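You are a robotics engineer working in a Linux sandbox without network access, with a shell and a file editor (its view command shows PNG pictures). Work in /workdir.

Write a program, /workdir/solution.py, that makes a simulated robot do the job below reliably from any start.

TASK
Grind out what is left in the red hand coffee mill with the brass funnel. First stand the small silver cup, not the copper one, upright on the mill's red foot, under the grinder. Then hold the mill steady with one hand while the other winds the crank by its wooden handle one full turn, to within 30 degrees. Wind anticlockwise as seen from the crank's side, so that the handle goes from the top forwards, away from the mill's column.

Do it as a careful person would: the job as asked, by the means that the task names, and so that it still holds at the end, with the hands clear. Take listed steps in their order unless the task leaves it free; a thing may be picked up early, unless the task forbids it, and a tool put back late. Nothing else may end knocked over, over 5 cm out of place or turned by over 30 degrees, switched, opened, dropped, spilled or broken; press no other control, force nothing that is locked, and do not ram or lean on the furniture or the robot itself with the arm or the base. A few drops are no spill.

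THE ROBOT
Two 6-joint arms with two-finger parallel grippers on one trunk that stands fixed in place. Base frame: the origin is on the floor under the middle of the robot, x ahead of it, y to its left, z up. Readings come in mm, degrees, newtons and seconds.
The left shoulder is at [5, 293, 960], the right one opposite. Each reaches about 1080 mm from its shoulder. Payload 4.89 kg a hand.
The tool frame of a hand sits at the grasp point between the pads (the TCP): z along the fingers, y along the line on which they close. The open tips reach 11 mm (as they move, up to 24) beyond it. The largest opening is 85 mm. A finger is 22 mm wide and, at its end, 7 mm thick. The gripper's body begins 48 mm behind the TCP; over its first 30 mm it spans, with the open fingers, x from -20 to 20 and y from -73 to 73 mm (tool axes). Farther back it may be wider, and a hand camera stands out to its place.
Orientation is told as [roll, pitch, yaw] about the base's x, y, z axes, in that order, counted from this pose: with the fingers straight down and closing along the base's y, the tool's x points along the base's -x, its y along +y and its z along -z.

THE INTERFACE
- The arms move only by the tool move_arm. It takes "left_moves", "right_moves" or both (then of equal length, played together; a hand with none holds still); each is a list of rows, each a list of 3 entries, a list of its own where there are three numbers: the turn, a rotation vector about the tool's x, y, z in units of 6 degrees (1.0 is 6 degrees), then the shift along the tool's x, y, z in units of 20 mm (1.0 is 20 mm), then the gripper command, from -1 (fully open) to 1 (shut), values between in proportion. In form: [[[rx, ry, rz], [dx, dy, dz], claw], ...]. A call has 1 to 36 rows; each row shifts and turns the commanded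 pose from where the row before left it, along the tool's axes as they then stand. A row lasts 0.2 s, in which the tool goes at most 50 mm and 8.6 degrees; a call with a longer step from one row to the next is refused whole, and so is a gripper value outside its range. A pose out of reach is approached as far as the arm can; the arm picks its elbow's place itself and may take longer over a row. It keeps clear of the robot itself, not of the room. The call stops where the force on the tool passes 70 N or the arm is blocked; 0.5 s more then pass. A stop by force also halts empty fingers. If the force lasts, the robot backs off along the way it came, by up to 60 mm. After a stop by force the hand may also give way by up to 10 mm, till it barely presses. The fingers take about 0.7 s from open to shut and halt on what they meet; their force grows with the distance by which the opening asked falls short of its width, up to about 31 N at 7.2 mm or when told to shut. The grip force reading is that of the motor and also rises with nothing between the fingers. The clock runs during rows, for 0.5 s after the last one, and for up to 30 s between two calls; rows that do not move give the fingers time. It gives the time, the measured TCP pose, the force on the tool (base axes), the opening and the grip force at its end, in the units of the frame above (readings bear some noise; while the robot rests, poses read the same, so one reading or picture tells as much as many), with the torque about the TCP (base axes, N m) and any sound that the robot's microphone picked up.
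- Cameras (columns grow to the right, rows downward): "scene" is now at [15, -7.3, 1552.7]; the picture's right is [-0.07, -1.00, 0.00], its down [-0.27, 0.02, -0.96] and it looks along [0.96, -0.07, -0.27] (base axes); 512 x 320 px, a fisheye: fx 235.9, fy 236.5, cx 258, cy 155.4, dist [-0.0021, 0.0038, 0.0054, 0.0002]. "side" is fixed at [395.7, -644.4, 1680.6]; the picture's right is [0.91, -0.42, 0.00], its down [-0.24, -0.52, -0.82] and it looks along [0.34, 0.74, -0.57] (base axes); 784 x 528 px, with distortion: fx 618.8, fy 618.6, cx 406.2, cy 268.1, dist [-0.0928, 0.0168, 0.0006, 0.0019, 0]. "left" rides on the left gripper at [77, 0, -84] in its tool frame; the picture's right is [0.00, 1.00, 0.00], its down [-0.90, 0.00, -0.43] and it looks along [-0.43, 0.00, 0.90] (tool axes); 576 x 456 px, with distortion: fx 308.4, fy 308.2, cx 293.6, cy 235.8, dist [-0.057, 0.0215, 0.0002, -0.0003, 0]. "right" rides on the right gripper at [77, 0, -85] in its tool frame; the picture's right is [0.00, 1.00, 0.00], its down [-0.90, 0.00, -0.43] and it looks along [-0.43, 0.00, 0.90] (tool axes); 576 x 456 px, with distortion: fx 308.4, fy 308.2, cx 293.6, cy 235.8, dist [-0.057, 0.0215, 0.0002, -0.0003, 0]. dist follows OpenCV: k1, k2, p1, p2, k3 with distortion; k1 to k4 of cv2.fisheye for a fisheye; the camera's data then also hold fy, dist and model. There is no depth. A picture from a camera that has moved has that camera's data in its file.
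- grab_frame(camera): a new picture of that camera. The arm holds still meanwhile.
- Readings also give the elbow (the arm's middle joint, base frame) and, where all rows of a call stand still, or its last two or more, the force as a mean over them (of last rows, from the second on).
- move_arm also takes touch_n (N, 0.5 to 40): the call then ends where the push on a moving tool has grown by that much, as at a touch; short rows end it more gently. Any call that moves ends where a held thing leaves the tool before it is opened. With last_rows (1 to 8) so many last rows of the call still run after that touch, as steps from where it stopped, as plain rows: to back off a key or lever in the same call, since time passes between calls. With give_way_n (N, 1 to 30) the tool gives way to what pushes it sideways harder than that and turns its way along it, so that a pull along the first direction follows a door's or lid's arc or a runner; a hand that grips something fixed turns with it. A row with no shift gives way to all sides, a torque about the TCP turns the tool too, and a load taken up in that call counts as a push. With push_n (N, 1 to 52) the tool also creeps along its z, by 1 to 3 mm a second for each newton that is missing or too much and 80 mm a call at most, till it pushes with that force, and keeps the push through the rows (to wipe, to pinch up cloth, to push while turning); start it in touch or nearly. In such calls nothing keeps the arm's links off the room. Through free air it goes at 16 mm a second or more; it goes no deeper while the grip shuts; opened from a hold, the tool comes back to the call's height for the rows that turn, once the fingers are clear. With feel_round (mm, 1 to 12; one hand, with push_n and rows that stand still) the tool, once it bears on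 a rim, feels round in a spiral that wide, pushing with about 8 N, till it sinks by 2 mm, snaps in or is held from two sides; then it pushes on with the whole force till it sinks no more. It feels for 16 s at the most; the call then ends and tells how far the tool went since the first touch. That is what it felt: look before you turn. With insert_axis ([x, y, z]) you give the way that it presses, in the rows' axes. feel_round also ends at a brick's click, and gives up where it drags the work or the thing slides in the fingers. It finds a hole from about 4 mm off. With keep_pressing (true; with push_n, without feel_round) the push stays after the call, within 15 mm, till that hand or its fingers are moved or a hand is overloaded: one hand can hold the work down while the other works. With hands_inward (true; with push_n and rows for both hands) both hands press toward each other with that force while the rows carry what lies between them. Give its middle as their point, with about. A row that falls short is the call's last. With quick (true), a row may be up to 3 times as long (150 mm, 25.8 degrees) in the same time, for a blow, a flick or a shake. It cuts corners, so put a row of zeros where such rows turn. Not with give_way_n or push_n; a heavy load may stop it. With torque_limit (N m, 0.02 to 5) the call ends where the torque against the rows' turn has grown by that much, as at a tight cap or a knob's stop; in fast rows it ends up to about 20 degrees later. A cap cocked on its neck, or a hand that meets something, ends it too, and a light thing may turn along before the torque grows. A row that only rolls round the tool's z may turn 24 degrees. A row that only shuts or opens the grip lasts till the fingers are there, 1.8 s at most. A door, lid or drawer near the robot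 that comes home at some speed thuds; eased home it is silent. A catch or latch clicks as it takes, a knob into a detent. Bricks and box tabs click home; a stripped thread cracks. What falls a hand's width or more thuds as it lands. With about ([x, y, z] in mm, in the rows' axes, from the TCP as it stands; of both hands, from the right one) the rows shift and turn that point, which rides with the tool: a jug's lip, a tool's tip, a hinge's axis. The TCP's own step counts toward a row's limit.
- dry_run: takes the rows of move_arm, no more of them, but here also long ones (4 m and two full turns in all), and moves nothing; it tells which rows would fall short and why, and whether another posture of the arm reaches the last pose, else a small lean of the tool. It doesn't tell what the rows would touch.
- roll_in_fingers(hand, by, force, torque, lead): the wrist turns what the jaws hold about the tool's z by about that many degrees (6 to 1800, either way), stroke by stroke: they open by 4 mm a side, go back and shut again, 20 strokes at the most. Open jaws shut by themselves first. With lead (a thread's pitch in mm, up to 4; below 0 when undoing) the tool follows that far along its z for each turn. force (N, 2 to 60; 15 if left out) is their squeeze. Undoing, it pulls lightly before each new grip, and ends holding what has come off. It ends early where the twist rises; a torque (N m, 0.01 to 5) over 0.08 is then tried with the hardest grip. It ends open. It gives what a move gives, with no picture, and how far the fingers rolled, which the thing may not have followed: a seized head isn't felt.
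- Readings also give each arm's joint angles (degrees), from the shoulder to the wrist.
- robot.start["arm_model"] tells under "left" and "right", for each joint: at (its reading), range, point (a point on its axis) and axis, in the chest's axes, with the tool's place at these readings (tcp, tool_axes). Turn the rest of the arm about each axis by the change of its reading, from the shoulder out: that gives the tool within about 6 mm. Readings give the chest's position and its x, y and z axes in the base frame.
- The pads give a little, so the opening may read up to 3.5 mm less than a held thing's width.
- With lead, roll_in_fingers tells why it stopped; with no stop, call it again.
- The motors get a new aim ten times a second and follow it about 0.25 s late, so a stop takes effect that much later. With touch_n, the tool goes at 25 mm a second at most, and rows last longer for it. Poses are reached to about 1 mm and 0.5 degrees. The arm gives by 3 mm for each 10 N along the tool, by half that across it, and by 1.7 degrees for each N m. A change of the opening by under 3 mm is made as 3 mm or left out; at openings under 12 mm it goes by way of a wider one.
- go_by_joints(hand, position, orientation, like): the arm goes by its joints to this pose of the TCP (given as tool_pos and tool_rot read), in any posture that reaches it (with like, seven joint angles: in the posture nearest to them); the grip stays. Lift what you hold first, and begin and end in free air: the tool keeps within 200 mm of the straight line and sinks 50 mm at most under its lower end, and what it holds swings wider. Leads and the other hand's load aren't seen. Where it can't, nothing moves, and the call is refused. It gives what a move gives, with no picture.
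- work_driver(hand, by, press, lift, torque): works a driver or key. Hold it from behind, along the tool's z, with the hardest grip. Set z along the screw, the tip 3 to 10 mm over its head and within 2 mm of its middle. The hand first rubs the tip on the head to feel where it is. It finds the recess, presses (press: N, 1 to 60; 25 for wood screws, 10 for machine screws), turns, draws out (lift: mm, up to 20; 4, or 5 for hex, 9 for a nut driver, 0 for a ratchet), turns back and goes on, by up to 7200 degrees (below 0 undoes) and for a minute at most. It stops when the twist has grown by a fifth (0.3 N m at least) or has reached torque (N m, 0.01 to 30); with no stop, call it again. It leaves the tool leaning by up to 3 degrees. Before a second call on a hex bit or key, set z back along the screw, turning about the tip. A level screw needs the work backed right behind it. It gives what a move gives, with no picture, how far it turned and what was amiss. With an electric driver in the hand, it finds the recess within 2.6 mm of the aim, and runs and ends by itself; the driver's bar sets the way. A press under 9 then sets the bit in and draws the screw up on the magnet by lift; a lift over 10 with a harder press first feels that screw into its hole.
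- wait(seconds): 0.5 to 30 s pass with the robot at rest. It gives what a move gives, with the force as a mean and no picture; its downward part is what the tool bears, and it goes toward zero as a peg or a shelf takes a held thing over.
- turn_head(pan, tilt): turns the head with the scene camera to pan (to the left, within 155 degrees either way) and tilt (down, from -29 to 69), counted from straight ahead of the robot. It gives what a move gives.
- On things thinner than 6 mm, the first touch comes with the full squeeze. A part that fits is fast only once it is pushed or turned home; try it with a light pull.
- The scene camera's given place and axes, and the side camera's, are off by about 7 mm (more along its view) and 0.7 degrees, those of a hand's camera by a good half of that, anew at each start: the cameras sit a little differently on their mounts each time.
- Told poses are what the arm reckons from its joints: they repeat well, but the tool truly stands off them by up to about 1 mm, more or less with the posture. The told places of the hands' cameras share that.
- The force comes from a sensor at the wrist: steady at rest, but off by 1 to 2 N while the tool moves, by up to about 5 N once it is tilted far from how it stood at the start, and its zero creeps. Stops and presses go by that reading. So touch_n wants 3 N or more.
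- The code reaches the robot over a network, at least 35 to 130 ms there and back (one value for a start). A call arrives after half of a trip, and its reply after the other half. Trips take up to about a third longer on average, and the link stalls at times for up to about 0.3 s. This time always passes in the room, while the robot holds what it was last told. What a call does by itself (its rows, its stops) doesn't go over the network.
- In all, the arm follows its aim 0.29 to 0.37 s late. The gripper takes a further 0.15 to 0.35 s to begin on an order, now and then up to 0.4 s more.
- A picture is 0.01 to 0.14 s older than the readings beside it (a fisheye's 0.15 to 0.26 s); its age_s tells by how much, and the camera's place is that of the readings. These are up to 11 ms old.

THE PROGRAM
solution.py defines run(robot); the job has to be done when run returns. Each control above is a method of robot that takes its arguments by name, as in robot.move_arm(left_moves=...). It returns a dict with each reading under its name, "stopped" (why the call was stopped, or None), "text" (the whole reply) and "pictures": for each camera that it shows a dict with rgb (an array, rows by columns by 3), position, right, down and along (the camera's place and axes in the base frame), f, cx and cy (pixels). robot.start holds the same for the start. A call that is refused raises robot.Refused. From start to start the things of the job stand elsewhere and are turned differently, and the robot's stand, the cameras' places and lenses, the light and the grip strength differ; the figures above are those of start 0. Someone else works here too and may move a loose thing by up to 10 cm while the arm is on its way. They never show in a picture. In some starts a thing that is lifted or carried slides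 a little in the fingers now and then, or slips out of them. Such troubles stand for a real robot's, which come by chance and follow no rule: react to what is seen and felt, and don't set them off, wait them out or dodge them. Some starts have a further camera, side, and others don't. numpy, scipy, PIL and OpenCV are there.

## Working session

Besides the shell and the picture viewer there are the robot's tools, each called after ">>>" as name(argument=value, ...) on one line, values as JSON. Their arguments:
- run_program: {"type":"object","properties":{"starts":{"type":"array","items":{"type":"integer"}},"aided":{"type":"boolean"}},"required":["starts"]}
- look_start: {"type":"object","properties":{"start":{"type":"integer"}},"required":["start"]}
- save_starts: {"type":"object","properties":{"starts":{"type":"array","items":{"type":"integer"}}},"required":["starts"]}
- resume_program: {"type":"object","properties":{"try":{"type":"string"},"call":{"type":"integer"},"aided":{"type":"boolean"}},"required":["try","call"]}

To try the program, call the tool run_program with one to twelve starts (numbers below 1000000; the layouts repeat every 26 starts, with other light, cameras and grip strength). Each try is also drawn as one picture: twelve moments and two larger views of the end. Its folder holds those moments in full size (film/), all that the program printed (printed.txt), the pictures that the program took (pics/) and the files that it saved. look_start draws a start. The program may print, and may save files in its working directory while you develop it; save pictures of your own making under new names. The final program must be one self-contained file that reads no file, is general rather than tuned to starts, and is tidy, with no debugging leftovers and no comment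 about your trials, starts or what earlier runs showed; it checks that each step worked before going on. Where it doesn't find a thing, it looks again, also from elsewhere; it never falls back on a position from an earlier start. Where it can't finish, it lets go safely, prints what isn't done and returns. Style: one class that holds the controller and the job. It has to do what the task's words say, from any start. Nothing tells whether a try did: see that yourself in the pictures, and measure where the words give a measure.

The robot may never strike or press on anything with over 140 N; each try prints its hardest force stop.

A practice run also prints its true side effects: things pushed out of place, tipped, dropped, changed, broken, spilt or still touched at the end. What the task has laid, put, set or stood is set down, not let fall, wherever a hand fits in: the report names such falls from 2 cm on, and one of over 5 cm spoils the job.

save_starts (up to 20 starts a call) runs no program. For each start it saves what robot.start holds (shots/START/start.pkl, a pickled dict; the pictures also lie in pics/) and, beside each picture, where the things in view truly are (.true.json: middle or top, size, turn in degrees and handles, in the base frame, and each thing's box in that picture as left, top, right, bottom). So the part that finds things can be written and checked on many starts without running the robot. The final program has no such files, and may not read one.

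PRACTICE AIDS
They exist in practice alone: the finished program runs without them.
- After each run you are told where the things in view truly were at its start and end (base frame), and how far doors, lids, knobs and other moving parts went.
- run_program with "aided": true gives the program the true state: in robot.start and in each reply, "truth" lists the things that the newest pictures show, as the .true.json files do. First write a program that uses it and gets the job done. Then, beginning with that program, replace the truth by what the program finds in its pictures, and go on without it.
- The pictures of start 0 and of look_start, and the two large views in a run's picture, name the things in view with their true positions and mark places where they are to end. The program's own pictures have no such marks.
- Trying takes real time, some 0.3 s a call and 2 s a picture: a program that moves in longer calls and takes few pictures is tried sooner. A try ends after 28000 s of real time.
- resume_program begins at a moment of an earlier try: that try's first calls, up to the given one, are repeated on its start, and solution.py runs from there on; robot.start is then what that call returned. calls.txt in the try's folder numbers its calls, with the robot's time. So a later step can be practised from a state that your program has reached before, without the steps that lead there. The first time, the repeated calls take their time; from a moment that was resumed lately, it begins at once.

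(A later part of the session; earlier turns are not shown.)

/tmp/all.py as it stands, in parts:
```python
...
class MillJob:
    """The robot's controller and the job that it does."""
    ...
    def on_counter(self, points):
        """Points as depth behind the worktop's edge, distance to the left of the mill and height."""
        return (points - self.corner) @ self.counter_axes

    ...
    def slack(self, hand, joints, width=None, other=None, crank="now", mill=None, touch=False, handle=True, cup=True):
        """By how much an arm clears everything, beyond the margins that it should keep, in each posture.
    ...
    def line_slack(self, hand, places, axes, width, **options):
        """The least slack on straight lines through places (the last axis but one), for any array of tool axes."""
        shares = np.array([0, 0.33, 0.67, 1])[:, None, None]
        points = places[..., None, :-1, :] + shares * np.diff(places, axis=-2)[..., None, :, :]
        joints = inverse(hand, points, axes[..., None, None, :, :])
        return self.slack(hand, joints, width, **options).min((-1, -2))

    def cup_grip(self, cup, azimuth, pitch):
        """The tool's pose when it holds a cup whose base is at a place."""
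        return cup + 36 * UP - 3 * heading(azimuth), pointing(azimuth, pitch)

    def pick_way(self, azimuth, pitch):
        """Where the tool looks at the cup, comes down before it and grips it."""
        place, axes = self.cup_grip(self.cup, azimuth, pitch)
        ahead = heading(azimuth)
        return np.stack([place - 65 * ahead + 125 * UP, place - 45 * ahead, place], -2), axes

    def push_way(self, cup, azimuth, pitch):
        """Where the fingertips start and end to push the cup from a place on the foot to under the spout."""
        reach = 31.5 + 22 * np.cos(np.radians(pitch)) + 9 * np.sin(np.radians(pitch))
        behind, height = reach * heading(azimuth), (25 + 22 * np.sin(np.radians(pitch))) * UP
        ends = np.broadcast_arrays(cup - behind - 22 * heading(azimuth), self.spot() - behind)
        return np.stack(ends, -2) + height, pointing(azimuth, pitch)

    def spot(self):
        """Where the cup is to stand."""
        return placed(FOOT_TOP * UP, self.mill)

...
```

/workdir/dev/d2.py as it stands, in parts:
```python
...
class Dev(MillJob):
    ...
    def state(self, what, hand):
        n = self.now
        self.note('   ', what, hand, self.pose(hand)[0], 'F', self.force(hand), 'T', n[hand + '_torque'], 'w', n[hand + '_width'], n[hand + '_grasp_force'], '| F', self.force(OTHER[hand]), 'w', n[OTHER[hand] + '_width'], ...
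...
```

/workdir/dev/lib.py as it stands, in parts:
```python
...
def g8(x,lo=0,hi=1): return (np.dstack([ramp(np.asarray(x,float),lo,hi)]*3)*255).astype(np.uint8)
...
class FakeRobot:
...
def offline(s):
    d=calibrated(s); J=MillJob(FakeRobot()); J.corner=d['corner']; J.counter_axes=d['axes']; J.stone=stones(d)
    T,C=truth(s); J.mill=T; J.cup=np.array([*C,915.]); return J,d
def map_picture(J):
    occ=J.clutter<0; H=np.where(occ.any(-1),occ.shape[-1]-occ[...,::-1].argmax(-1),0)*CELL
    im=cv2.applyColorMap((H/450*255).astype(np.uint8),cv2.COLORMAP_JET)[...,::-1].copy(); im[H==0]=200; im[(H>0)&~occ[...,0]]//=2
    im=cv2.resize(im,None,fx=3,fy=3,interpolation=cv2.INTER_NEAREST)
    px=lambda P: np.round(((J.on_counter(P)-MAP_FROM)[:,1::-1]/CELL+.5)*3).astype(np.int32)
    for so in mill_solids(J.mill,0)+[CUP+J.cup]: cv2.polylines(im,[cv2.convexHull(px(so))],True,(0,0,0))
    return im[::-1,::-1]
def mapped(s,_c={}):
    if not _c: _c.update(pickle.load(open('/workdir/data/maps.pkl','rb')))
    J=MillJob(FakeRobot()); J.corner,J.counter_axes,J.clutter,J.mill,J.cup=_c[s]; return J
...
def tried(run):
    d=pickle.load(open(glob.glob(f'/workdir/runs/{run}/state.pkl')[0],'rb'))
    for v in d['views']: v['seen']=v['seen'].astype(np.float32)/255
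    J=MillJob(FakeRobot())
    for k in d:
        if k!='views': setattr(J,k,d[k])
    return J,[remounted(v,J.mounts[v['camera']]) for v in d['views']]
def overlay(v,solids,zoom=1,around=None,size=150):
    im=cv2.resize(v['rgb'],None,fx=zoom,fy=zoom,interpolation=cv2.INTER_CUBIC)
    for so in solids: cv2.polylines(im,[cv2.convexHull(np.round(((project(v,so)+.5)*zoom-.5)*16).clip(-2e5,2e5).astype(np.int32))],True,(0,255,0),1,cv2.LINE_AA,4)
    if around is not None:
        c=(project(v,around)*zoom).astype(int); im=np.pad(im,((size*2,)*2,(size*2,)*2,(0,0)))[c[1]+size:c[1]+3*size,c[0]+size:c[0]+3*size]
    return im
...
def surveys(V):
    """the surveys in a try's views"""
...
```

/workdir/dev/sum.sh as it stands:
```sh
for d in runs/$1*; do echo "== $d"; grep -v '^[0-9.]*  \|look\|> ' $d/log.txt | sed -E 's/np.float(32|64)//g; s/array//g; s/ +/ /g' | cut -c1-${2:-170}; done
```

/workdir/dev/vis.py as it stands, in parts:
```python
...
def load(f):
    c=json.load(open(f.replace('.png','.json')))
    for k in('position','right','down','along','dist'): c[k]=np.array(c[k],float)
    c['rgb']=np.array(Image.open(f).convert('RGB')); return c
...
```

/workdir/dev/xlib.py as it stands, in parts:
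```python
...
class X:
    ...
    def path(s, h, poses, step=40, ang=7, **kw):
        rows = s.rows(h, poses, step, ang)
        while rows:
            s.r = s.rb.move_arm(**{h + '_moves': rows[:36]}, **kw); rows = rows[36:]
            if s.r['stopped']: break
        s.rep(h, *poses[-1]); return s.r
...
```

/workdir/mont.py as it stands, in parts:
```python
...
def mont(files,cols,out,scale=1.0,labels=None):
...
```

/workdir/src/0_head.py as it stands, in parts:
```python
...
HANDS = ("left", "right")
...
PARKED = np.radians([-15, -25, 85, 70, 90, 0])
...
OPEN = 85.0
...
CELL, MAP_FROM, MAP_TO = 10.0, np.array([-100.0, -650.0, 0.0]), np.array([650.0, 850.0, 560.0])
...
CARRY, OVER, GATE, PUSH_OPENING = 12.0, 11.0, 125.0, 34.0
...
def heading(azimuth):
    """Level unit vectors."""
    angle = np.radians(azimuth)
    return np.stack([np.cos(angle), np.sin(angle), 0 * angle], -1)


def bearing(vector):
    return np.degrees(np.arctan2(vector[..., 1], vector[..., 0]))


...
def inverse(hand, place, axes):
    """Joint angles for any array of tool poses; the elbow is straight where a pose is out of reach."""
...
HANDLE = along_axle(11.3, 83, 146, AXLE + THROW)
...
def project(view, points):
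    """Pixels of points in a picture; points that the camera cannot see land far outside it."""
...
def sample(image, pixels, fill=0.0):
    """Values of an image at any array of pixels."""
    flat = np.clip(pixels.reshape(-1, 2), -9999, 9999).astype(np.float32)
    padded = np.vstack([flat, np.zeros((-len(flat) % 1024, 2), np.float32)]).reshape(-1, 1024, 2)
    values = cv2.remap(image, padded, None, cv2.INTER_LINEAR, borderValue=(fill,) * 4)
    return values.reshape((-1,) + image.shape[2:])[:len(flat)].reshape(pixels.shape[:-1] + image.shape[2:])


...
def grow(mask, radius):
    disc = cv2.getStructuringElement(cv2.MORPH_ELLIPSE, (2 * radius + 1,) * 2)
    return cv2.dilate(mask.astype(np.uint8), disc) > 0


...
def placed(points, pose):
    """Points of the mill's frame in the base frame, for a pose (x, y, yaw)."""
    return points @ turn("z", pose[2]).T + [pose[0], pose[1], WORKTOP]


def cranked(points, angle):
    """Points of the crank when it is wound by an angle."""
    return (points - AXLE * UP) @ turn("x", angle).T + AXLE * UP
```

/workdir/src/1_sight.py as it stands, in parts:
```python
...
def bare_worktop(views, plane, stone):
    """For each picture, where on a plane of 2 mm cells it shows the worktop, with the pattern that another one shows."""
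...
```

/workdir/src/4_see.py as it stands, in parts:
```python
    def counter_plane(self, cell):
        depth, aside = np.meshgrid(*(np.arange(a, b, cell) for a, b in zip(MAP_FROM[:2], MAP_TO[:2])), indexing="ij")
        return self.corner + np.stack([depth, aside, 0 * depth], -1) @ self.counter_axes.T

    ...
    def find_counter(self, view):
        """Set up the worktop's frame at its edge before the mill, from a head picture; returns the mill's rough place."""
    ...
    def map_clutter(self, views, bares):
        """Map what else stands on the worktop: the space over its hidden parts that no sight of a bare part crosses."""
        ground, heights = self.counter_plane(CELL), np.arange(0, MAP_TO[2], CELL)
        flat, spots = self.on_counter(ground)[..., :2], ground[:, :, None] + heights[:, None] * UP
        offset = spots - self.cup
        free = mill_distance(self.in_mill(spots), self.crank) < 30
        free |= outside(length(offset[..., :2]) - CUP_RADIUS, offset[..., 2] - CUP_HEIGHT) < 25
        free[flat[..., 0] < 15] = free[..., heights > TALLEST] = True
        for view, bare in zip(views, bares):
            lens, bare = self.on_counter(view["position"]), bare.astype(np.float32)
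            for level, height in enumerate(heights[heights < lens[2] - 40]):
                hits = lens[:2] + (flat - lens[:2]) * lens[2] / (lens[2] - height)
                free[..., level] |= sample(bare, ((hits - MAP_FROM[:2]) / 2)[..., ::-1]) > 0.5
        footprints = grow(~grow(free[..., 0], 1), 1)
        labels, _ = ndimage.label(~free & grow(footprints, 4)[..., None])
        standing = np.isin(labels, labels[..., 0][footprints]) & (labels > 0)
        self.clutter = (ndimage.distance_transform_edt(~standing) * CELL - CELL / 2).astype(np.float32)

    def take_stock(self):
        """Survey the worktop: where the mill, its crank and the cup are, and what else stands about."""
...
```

View /workdir/runs/018_start27/film.png

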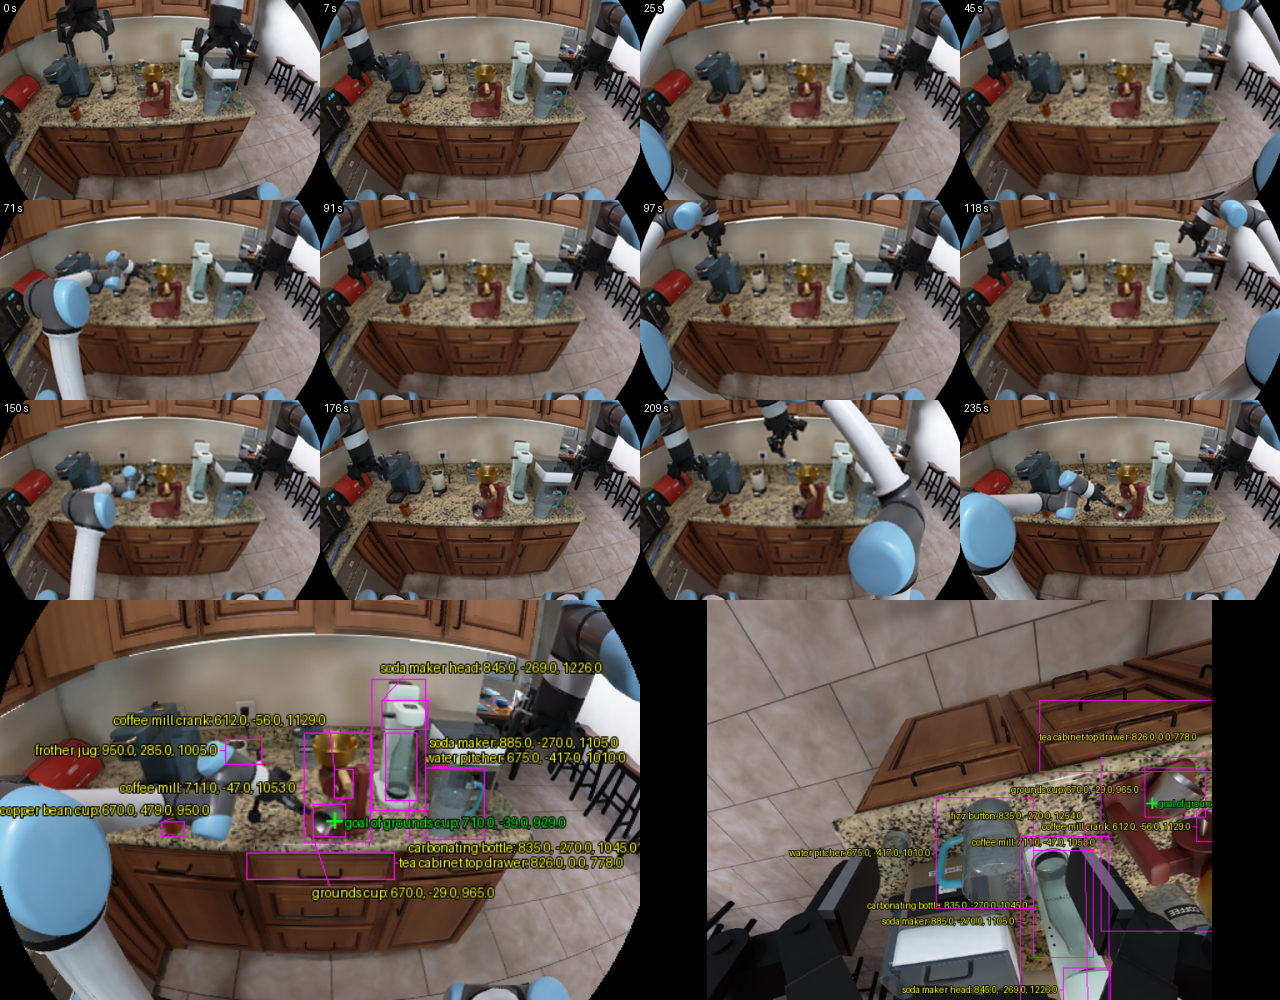

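```bash
cd /workdir && for s in 43; do echo == $s; grep -v '^[0-9.]* look [0-9]* \(left\|right\)$' runs/018_start$s/log.txt | sed -E 's/np.float(32|64)//g; s/array//g; s/ +/ /g' | cut -c1-130; done; for s in 29 40 42; do echo == $s; grep  'stock \[\|cup [0-9]\|TROUBLE\|stopped' runs/018_start$s/log.txt | sed -E 's/np.float(32|64)//g; s/array//g; s/ +/ /g' | cut -c1-130; done
```

```text
== 43
0.0 > take_stock
0.0 look 0 scene
6.9 look 1 scene
54.9 seen [797.8 9.1 182.4] 0.7959501557632399 -2.0
54.9 on foot 0.029719751
54.9 on worktop 0.6023756 0.22964142
54.9 stock [797.8 9.1 182.4] [779. 294.1 915. ] 0.0 [710. 10.2 915. ] -0.24615166692923288
54.9 > fetch_cup
54.9 > plan_cup
54.9 ('left', 45.0, (-30.0), (-30.0), ([749.3, 37.1, 929. ]))
54.9 grip 85 left [ 384.5 368.2 1320.1] F [ 0.9 0.1 -0.2] T [-0.01, 0.13, 0.02] w 85.1 0.0 | F [ 0.3 -0.3 0.2] w 85.1 
69.7 grip 85 left [ 719.4 329.1 1075.1] F [ 0.9 -0.3 -1.9] T [-0.05, -0.06, -0.05] w 85.1 0.2 | F [ 0. 0. -0.1] w 85.1 
69.7 cup 0.413076 0.413076 [ 0.5 0.7 61. ]
77.4 move err [ 0.4 -0.1 -0.1] left [777.2 296.2 950.9] F [ 0.8 -0.2 -2.3] T [-0.06, -0.1, -0.07] w 85.1 0.0 | F [ 0. -0.2 -0.1] w
79.5 grip 66 left [777. 296.2 951. ] F [ 0.5 -0.5 -2.4] T [-0.08, -0.11, -0.05] w 75.2 40.8 | F [-0.1 -0.2 0. ] w 85.1 
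84.0 move err [-0.2 1.1 0.1] left [638.3 102.2 963.1] F [ 1.2 0.3 -2.8] T [-0.09, -0.06, -0.12] w 75.2 40.3 | F [ 0. -0.3 0. ] w 8
90.2 move err [-0.3 0. -0.3] left [746.4 38.6 975.7] F [ 0.6 -0.1 -3.1] T [-0.08, -0.13, -0.04] w 75.2 40.2 | F [ 0.1 -0.1 0. ] w 
92.5 move err [ 0.4 0.3 20.2] left [746.8 38.9 965.2] F [ 1. -0.1 -1.6] T [-0.09, -0.1, -0.02] w 75.2 40.8 | F [-0.1 -0.2 0. ] w 8
93.6 grip 85 left [746.8 38.9 965.1] F [ 1.1 -0.5 -2.4] T [-0.02, -0.1, -0.01] w 84.9 0.0 | F [ 0.2 -0.1 0. ] w 85.1 
96.5 move err [0.1 0.1 0.1] left [ 686.3 74. 1045.3] F [ 1.3 -0.3 -2.7] T [-0.05, -0.11, -0.09] w 84.9 0.0 | F [ 0.2 -0.2 0.1] w 8
96.5 grip 85 left [ 686.3 74. 1045.3] F [ 1.3 -0.3 -2.7] T [-0.05, -0.11, -0.09] w 84.9 0.0 | F [ 0.2 -0.2 0.1] w 85.1 
96.5 cup 0.42057037 0.42057037 [-1.1 -0.6 61. ]
96.5 > centre_cup
98.4 grip 34 left [ 686.3 74.1 1045.2] F [ 1.2 -0.9 -2.6] T [0.01, -0.08, -0.04] w 34.5 0.1 | F [ 0.1 -0.2 0.2] w 85.1 
106.0 move err [0. 0.7 0.8] left [751.1 35.6 970.4] F [ 0.6 0. -2.4] T [-0.06, -0.14, -0.06] w 34.5 0.0 | F [ 0.2 -0.5 0.2] w 85.1
106.0 grip 34 left [751.1 35.6 970.4] F [ 0.6 0. -2.4] T [-0.06, -0.14, -0.06] w 34.5 0.0 | F [ 0.2 -0.5 0.2] w 85.1 
109.0 move err [-1.3 -0.3 -0.8] left [ 688.7 69.5 1049.6] F [ 1.1 -0.6 -2.7] T [-0.03, -0.12, -0.06] w 34.5 0.0 | F [ 0.1 -0.1 0.2
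110.5 grip 85 left [ 688.7 69.5 1049.8] F [ 1.1 -0.6 -2.3] T [-0.01, -0.08, -0.06] w 85.1 0.1 | F [0.3 0. 0.3] w 85.1 
110.5 cup 0.4194177 0.4194177 [11.1 8.5 61. ]
110.5 > centre_cup
110.5 TROUBLE no hand can push the cup under the grinder
110.5 > take_stock
116.0 look 15 scene
157.3 seen [797.9 9.3 182.5] 0.7901364113326338 -2.0
157.3 on foot 0.26541173
157.3 stock [797.9 9.3 182.5] [810.2 18. 929. ] 0.0 [710. 10.2 915. ] -0.24615166692923288
157.3 > centre_cup
157.3 TROUBLE no hand can push the cup under the grinder
157.3 > take_stock
157.3 look 26 scene
203.7 seen [797.8 9.3 182.6] 0.792778649921507 -2.0
203.7 on foot 0.28059536
203.7 stock [797.8 9.3 182.6] [810.3 18.3 929. ] 0.0 [710. 10.2 915. ] -0.24615166692923288
203.7 > centre_cup
203.7 TROUBLE no hand can push the cup under the grinder
203.7 end
== 29
55.4 stock [846.2 -8.2 191.5] [797.2 296.9 915. ] 0.0 [780. -10.4 915. ] 0.3259631020154948
69.7 cup 0.45087564 0.45087564 [ 0.5 3.5 61. ]
83.0 TROUBLE the cup is not between the fingers
129.5 stock [846.2 -8.1 191.5] [816.3 241.7 915. ] 0.0 [780. -10.4 915. ] 0.3259631020154948
139.9 cup 0.48541728 0.48541728 [ 1.4 3.1 61. ]
160.6 move err [ 0.3 -0.1 20. ] left [808.8 37.6 965. ] F [ 0. -0.3 3.4] T [0.27, 0.26, -0.01] w 75.9 20.6 | F [ 1. -0.1 1.2] w 85
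164.9 cup 0.42012072 0.42012072 [-0.2 -2.5 61. ]
179.4 cup 0.42165694 0.42165694 [-1.9 -0.1 61. ]
330.0 stock [846.3 -8.3 191.5] [844.1 -7.7 929. ] 359.1098298315376 [780. -10.4 915. ] 0.3259631020154948
== 40
54.5 stock [835.9 -61.1 257.4] [924.8 94.4 915. ] 0.0 [788. -69.1 915. ] -0.49715161466777236
70.5 cup 0.4578804 0.4578804 [ 0.3 2.1 61. ]
75.4 move err [-43.5 23.9 32.7] left [879.7 121.5 983.7] F [ 0. -1.1 2. ] T [0.22, 0.19, 0.1] w 85.3 0.0 | F [0.9 0.7 0.2] w 85.3 
75.4 grip 85 left [879.7 121.5 983.7] F [ 0. -1.1 2. ] T [0.22, 0.19, 0.1] w 85.3 0.0 | F [0.9 0.7 0.2] w 85.3 stopped in row 11 (
78.2 TROUBLE the fingers met something on their way to the cup
130.1 stock [835.9 -61.3 257.4] [845.9 97.2 915. ] 0.0 [788. -69.1 915. ] -0.49715161466777236
141.3 cup 0.36895052 0.36895052 [-0.3 1.4 61. ]
161.5 move err [ 0.4 -0.1 31.4] left [780.2 -41. 976.4] F [ 0.9 -1.7 1.9] T [0.2, 0.25, 0.13] w 75.9 28.4 | F [0.9 0.4 0.4] w 85.3
165.8 cup 0.45027933 0.45027933 [-4.5 2.3 61. ]
178.8 cup 0.35783514 0.35783514 [ 2.2 0.5 61. ]
325.9 stock [835.9 -61.3 257.4] [837.7 -60. 929. ] 359.47935143367533 [788. -69.1 915. ] -0.49715161466777236
== 42
52.5 stock [ 886.5 -139.9 230.8] [814.9 242.7 915. ] 0.0 [ 764. -137.9 915. ] -0.9395650031515252
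66.7 cup 0.45159674 0.45159674 [ 1.5 3.1 61. ]
80.0 TROUBLE the cup is not between the fingers
127.4 stock [ 886.6 -139.9 230.7] [815.3 159.8 915. ] 0.0 [ 764. -137.9 915. ] -0.9395650031515252
137.8 cup 0.41329107 0.41329107 [ 1.6 2.5 61. ]
158.5 move err [ 0.9 0.2 20.6] left [848.9 -95. 965.6] F [1.5 5. 1. ] T [-0.5, 0.24, -0.46] w 76.8 20.3 | F [-0.3 1. -0.6] w 85.1 
162.7 cup 0.39561215 0.39561215 [-0.4 -0.5 61. ]
176.4 cup 0.41897914 0.41897914 [ 2.7 -3.8 61. ]
315.8 stock [ 886.5 -139.7 230.7] [ 885.1 -143.2 929. ] 359.4080085477178 [ 764. -137.9 915. ] -0.9395650031515252
```

```bash
cd /workdir && cat mont.py && python - <<'E'
exec(open('dev/lib.py').read())
ims=[]
for s in (4,5,9,10):
    f=sorted(glob.glob(f'shots/{s}/pics/*scene.png'))[0]
    ims.append(cv2.resize(load(f)['rgb'],None,fx=1.4,fy=1.4,interpolation=cv2.INTER_CUBIC))
    J=mapped(s); print(s,J.mill.round(),J.cup.round(),J.corner.round(),bearing(J.counter_axes[:,0]).round(1))
mont(ims,2,'v/a.png',labels=[4,5,9,10])
for s in range(26):
    J=mapped(s); print(s,J.mill.round(),J.cup.round()[:2],'inward',bearing(J.counter_axes[:,0]).round(),'edge',(J.corner@J.counter_axes[:,0]).round(),'depth',J.on_counter(placed(np.zeros(3),J.mill))[0].round())
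E
```

```text
import sys
from PIL import Image, ImageDraw
def mont(files,cols,out,scale=1.0,labels=None):
    ims=[Image.open(f).convert('RGB') if isinstance(f,str) else (Image.fromarray(f) if not isinstance(f,Image.Image) else f) for f in files]
    w=int(max(i.width for i in ims)*scale);h=int(max(i.height for i in ims)*scale)
    rows=(len(ims)+cols-1)//cols
    M=Image.new('RGB',(w*cols,h*rows))
    for n,i in enumerate(ims):
        i=i.resize((int(i.width*scale),int(i.height*scale)),Image.LANCZOS)
        if labels: ImageDraw.Draw(i).text((3,3),str(labels[n]),fill=(255,255,0))
        M.paste(i,((n%cols)*w,(n//cols)*h))
    M.save(out)
4 [ 768. -762.  126.] [ 717. -540.  915.] [ 582. -589.  915.] -45.4
5 [ 532. -893.   71.] [ 779. -612.  915.] [ 393. -755.  915.] -44.4
9 [ 786. -877.  137.] [ 772. -608.  915.] [ 617. -698.  915.] -44.7
10 [ 800. -269.  171.] [1009.  -25.  915.] [ 693. -164.  915.] -44.8
0 [728. -98. -91.] [642. 358.] inward -0.0 edge 626.0 depth 102.0
1 [ 723.  -25. -176.] [882.  42.] inward -1.0 edge 628.0 depth 95.0
2 [832.   5. 167.] [852. 253.] inward -1.0 edge 714.0 depth 118.0
3 [ 848.   -6. -168.] [800. 300.] inward -2.0 edge 790.0 depth 58.0
4 [ 768. -762.  126.] [ 717. -540.] inward -45.0 edge 828.0 depth 254.0
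5 [ 532. -893.   71.] [ 779. -612.] inward -44.0 edge 809.0 depth 196.0
6 [833. -29. 173.] [658.  72.] inward -0.0 edge 612.0 depth 221.0
7 [ 810. -151.  164.] [709. 168.] inward -1.0 edge 617.0 depth 196.0
8 [ 748.  -95. -141.] [757. 306.] inward -1.0 edge 673.0 depth 76.0
9 [ 786. -877.  137.] [ 772. -608.] inward -45.0 edge 930.0 depth 246.0
10 [ 800. -269.  171.] [1009.  -25.] inward -45.0 edge 608.0 depth 150.0
11 [ 720. -266. -176.] [843.  51.] inward -0.0 edge 653.0 depth 68.0
12 [763. -95. 180.] [698. 244.] inward -0.0 edge 650.0 depth 113.0
13 [ 830.  -68. -123.] [799. 233.] inward 0.0 edge 730.0 depth 100.0
14 [ 836.  -61. -102.] [926.  95.] inward 1.0 edge 741.0 depth 94.0
15 [ 770.  349. -118.] [762. 603.] inward -1.0 edge 609.0 depth 154.0
16 [ 886. -139. -129.] [816. 245.] inward 0.0 edge 761.0 depth 124.0
17 [ 797.    9. -177.] [780. 295.] inward -1.0 edge 753.0 depth 44.0
18 [ 847. -146. -146.] [904.  47.] inward -2.0 edge 774.0 depth 77.0
19 [954. -51. 179.] [795. -50.] inward 0.0 edge 666.0 depth 288.0
20 [ 880.  -13. -119.] [715. 279.] inward -1.0 edge 666.0 depth 214.0
21 [ 801. -132. -144.] [871. 248.] inward 0.0 edge 724.0 depth 77.0
22 [ 752. -122. -171.] [673. 337.] inward -1.0 edge 618.0 depth 136.0
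23 [792. -12. 136.] [707. 364.] inward 0.0 edge 666.0 depth 126.0
24 [ 902.  -91. -140.] [750.  98.] inward -0.0 edge 714.0 depth 188.0
25 [ 782. -208.  118.] [752. 178.] inward -0.0 edge 611.0 depth 172.0
```

View /workdir/v/a.png

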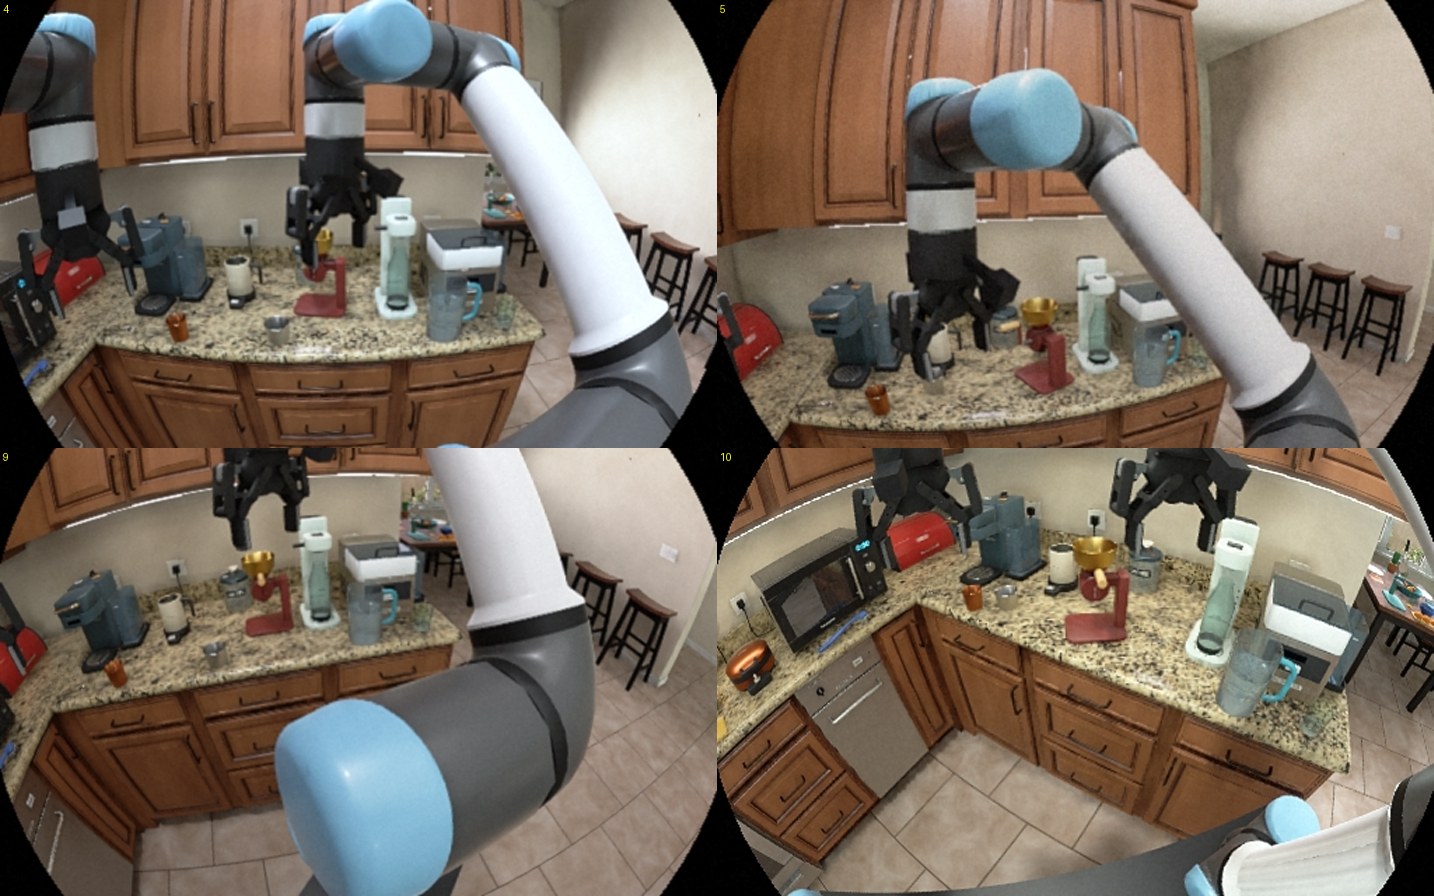

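```bash
cd /workdir && python - <<'E'
import json,glob,numpy as np
for s in (0,15,4,5,9,10):
    T={}
    for f in sorted(glob.glob(f'/workdir/shots/{s}/pics/*.true.json')):
        for t in json.load(open(f))['things']: T[t['name']]=t
    print(s,{k:(t.get('centre') or t.get('top'),t.get('size')) for k,t in T.items() if (s==0 or 'bottle' in k or 'cup' in k)})
E
python - <<'E'
exec(open('/workdir/dev/lib.py').read())
ims=[]
for r in ('017_start0','017_start15'):
    J,V=tried(r); S=surveys(V)[0]
    J.mill=J.maps[0][3]; 
    sweep=[placed(cranked(HANDLE,a),J.mill) for a in (0,90,180,270)]
    J.corner,J.counter_axes,J.clutter,J.mill,J.cup=J.maps[0]; J.clutter=J.clutter.astype(np.float32)
    ims+= [cv2.resize(map_picture(J).copy(),None,fx=1.3,fy=1.3,interpolation=cv2.INTER_NEAREST)]
    ims+= [overlay(S[i],sweep,2,placed(np.array([120,0,157.]),J.mill),200) for i in (6,8)]
mont(ims,3,'/workdir/v/a.png')
E
```

```text
0 {'grounds cup': ([642.0, 358.0, 945.0], [80.0, 76.0, 60.0]), 'coffee mill foot': ([728.0, -98.0, 929.0], [92.0, 92.0]), 'coffee mill': ([735.0, -98.0, 1053.0], [150.0, 185.0, 275.0]), 'coffee mill crank': ([726.0, -198.0, 1129.0], None)}
15 {'grounds cup': ([762.0, 603.0, 945.0], [80.0, 76.0, 60.0])}
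4 {'grounds cup': ([717.0, -540.0, 945.0], [80.0, 76.0, 60.0])}
5 {'grounds cup': ([779.0, -612.0, 945.0], [80.0, 76.0, 60.0])}
9 {'grounds cup': ([772.0, -608.0, 945.0], [80.0, 76.0, 60.0])}
10 {'grounds cup': ([1009.0, -25.0, 945.0], [80.0, 76.0, 60.0])}
```

View /workdir/v/a.png

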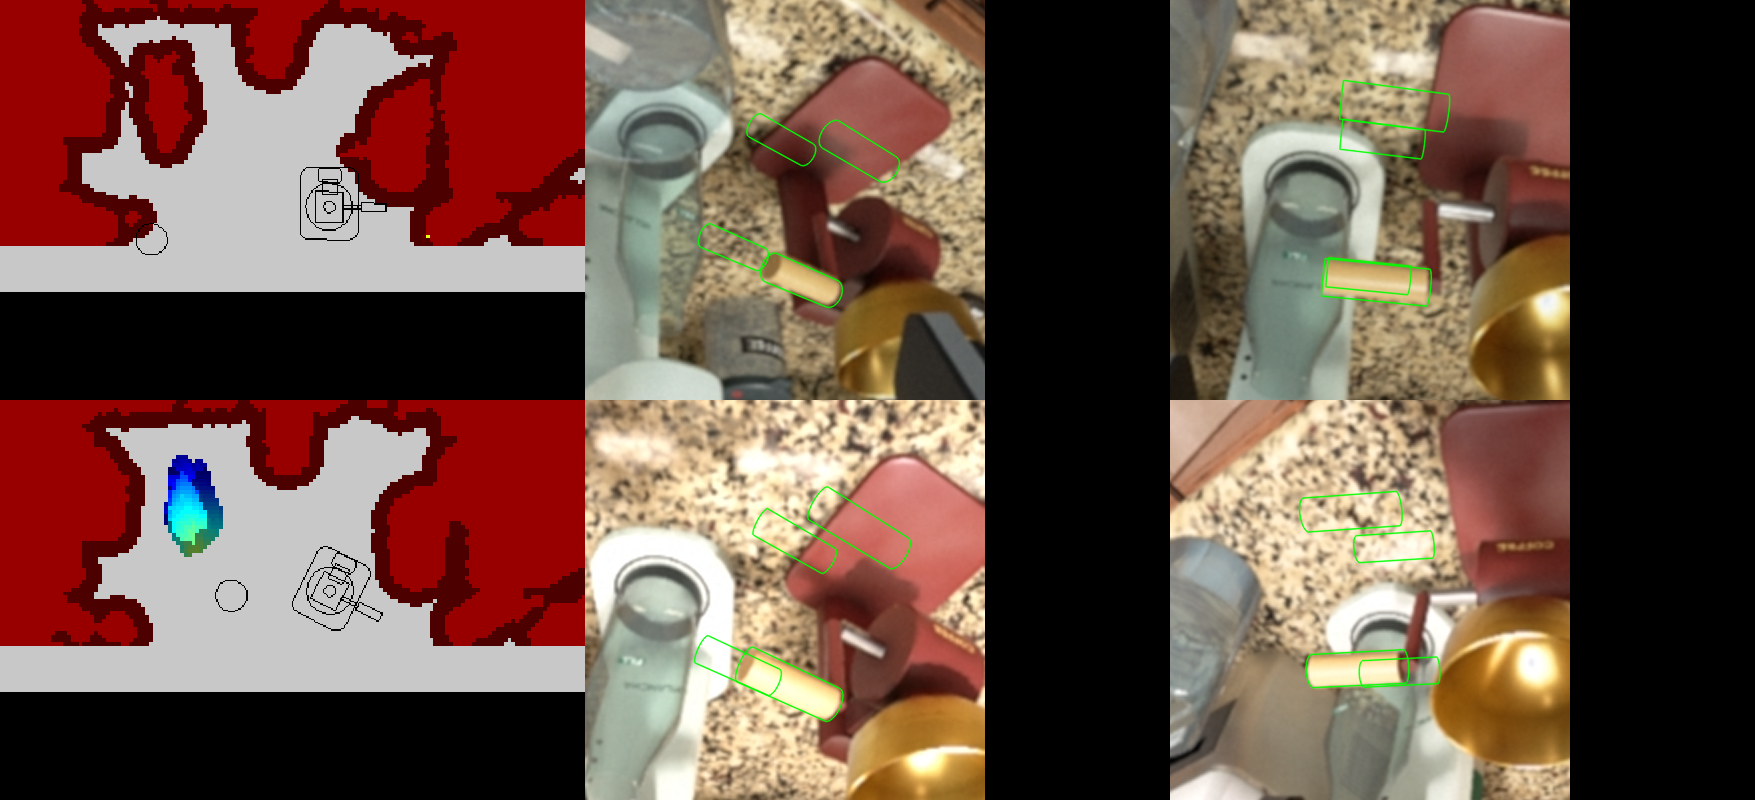

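```bash
cd /workdir && cat > dev/t9.py <<'E'
exec(open('dev/lib.py').read())
MillJob.note=lambda *a:0
out={}
for s in range(26):
  runs=sorted(r for r in glob.glob('runs/0*_start*') if int(r.split('start')[1])%26==s and int(r[5:8])>=17 and glob.glob(r+'/state.pkl'))
  if runs:
    m=pickle.load(open(runs[0]+'/state.pkl','rb'))['maps'][0]; out[s]=(m[0],m[1],m[2].astype(np.float32),m[3],m[4])
  else:
    J,d=offline(s); J.find_counter(d['views'][0]); V=d['views'][1:]
    J.map_clutter(V,bare_worktop(V,J.counter_plane(2.0),J.stone)); out[s]=(J.corner,J.counter_axes,J.clutter,J.mill,J.cup)
  print(s,bool(runs),(out[s][0]@out[s][1][:,0]).round(),end='; ')
pickle.dump(out,open('data/maps.pkl','wb'))
E
python dev/t9.py; python - <<'E'
exec(open('/workdir/dev/lib.py').read())
J=mapped(10); az=np.arange(-180.,180,10); parked=(PARKED,OPEN)
for hand in HANDS:
  for pitch in (25,30,36,45,55):
    way,axes=J.pick_way(az,pitch)
    p=J.line_slack(hand,way,axes,OPEN,other=parked,cup=False); i=p.argmax()
    j=inverse(hand,way[i,-1],axes[i])
    stands=J.spot()-46*heading(az); pl,ax=J.cup_grip(stands,az,pitch)
    q=J.slack(hand,inverse(hand,pl,ax),OPEN,other=parked,cup=False)
    r=J.line_slack(hand,*J.push_way(stands,az,pitch),PUSH_OPENING,cup=False)
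    print(hand,pitch,'pick',az[i],p[i].round(),np.degrees(j).round(),'set',az[q.argmax()],q.max().round(),'push',az[r.argmax()],r.max().round())
mont([cv2.resize(map_picture(mapped(s)).copy(),None,fx=1.5,fy=1.5,interpolation=cv2.INTER_NEAREST) for s in (10,4,5,9)],2,'v/a.png',labels=[10,4,5,9])
E
```

```text
0 True 613.0; 1 True 608.0; 2 True 714.0; 3 True 780.0; 4 False 817.0; 5 False 814.0; 6 True 612.0; 7 True 613.0; 8 True 665.0; 9 False 928.0; 10 False 615.0; 11 True 657.0; 12 False 665.0; 13 True 718.0; 14 True 789.0; 15 True 613.0; 16 True 766.0; 17 True 710.0; 18 True 766.0; 19 True 664.0; 20 True 664.0; 21 True 714.0; 22 False 614.0; 23 False 666.0; 24 False 708.0; 25 True 612.0; left 25 pick -40.0 -22.0 [ 12.  73.  36. 170.  65. -13.] set -90.0 -5.0 push -100.0 -6.0
left 30 pick -20.0 -8.0 [ 17.  71.  36. 167.  88.  -1.] set -70.0 6.0 push -70.0 6.0
left 36 pick -20.0 -4.0 [ 17.  70.  33. 158.  88.  -2.] set -50.0 12.0 push -50.0 12.0
left 45 pick -20.0 -6.0 [ 17.  72.  24. 141.  88.  -2.] set -50.0 12.0 push -50.0 13.0
left 55 pick -180.0 -147.0 [  16.   77.    0.   43.   81. -167.] set -80.0 3.0 push -80.0 5.0
right 25 pick -10.0 -21.0 [ 22.  76.  29. 166. 118.  15.] set -70.0 -5.0 push -80.0 -6.0
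right 30 pick -10.0 -8.0 [ 21.  74.  29. 159. 117.  17.] set -60.0 6.0 push -60.0 6.0
right 36 pick -10.0 -7.0 [ 21.  73.  27. 150. 114.  19.] set -50.0 19.0 push -50.0 16.0
right 45 pick -10.0 -8.0 [ 20.  74.  19. 134. 111.  22.] set -40.0 13.0 push -40.0 14.0
right 55 pick 10.0 -62.0 [ 16.  73.  16. 124.  93.   5.] set -40.0 0.0 push -40.0 2.0
```

View /workdir/v/a.png

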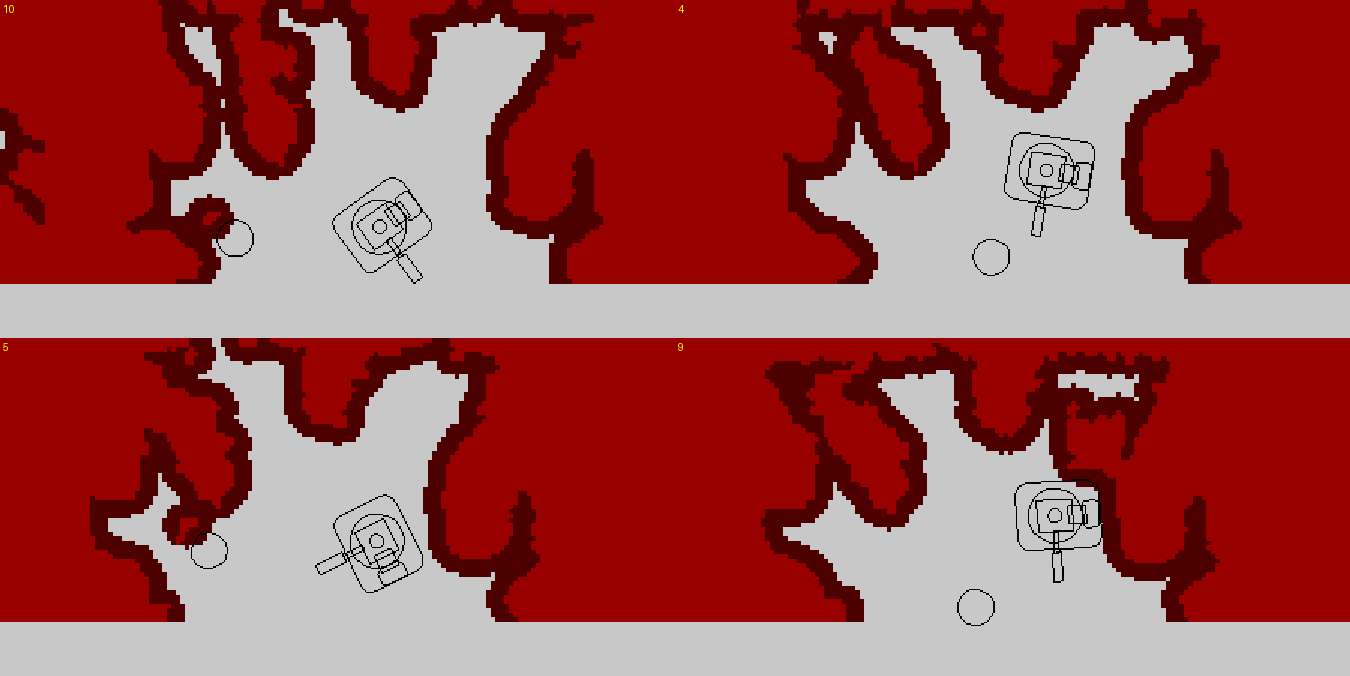

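```bash
cd /workdir && python - <<'E'
p='src/4_see.py'; s=open(p).read()
old=s[s.index("        footprints = grow(~grow(free[..., 0], 1), 1)"):s.index("        standing = np.isin(")]
new='''        footprints = grow(~grow(free[..., 0], 1), 1)
        stoutness, possible = ndimage.distance_transform_edt(footprints), np.zeros_like(free)
        for radius in range(1, 7):
            possible |= grow(stoutness >= radius, radius + min(radius, 3))[..., None] & (heights < 8 * CELL * radius)
        labels, _ = ndimage.label(~free & possible)
'''
s=s.replace(old,new)
s=s.replace('''        """Map what else stands on the worktop: the space over its hidden parts that no sight of a bare part crosses."""
''','''        """Map what else stands on the worktop: the space over its hidden parts that no sight of a bare part crosses.

        A thing with a small footprint is taken to be neither tall nor to overhang it by much.
        """
''')
open(p,'w').write(s)
E
cat > dev/t9.py <<'E'
exec(open('dev/lib.py').read())
import os
MillJob.note=lambda *a:0
out={}
for s in range(26):
  f=f'data/b{s}.pkl'
  if not os.path.exists(f):
    runs=sorted(r for r in glob.glob('runs/0*_start*') if int(r.split('start')[1])%26==s and int(r[5:8])>=17 and glob.glob(r+'/state.pkl'))
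    if runs:
      J,V=tried(runs[0][5:]); V=surveys(V)[0][1:]; J.corner,J.counter_axes,_,J.mill,J.cup=J.maps[0]
    else:
      J,d=offline(s); J.find_counter(d['views'][0]); V=d['views'][1:]
    pickle.dump((J.corner,J.counter_axes,J.mill,J.cup,[dict(position=v['position']) for v in V],bare_worktop(V,J.counter_plane(2.0),J.stone)),open(f,'wb'))
  J=MillJob(FakeRobot()); J.corner,J.counter_axes,J.mill,J.cup,V,B=pickle.load(open(f,'rb'))
  J.map_clutter(V,B); out[s]=(J.corner,J.counter_axes,J.clutter,J.mill,J.cup)
pickle.dump(out,open('data/maps.pkl','wb'))
E
python dev/t9.py; python - <<'E'
exec(open('/workdir/dev/lib.py').read())
S=(10,4,0,15,1,3,14,18,7)
mont([map_picture(mapped(s)).copy() for s in S],3,'v/a.png',labels=S)
E
```

```text
(no output)
```

View /workdir/v/a.png

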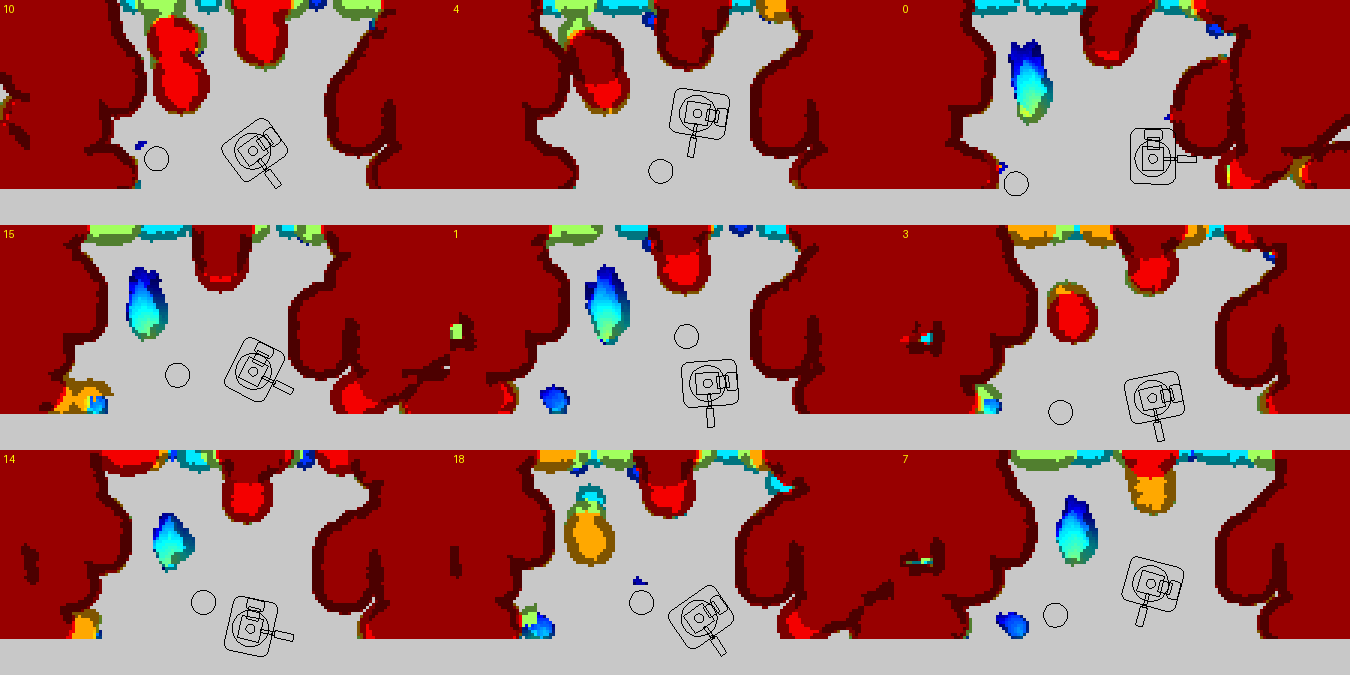

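```bash
cd /workdir && python - <<'E'
exec(open('/workdir/dev/lib.py').read())
ims=[]
for s in (0,10):
    if s==0:
        J,V=tried('017_start0'); V=surveys(V)[0][1:]
    else:
        J,d=offline(s); V=d['views'][1:]
    J.corner,J.counter_axes,J.mill,J.cup,_,B=pickle.load(open(f'data/b{s}.pkl','rb'))
    P=J.counter_plane(2.0); c=((J.on_counter(J.cup)-MAP_FROM)[:2]/2).astype(int); sl=np.s_[max(c[0]-50,0):c[0]+80,c[1]-60:c[1]+90]
    def draw(im):
        im=cv2.resize(im[sl],None,fx=2,fy=2,interpolation=cv2.INTER_CUBIC)
        for r in (20,32): cv2.circle(im,(120,100),2*r,(0,255,0),1)
        return im[::-1,::-1].copy()
    for k in (0,1,2): ims.append(draw(sample(V[k]['rgb'],project(V[k],P))))
    ims.append(draw(g8(np.sum(B,0),0,4)))
mont(ims,4,'v/a.png')
E
```

```text
(no output)
```

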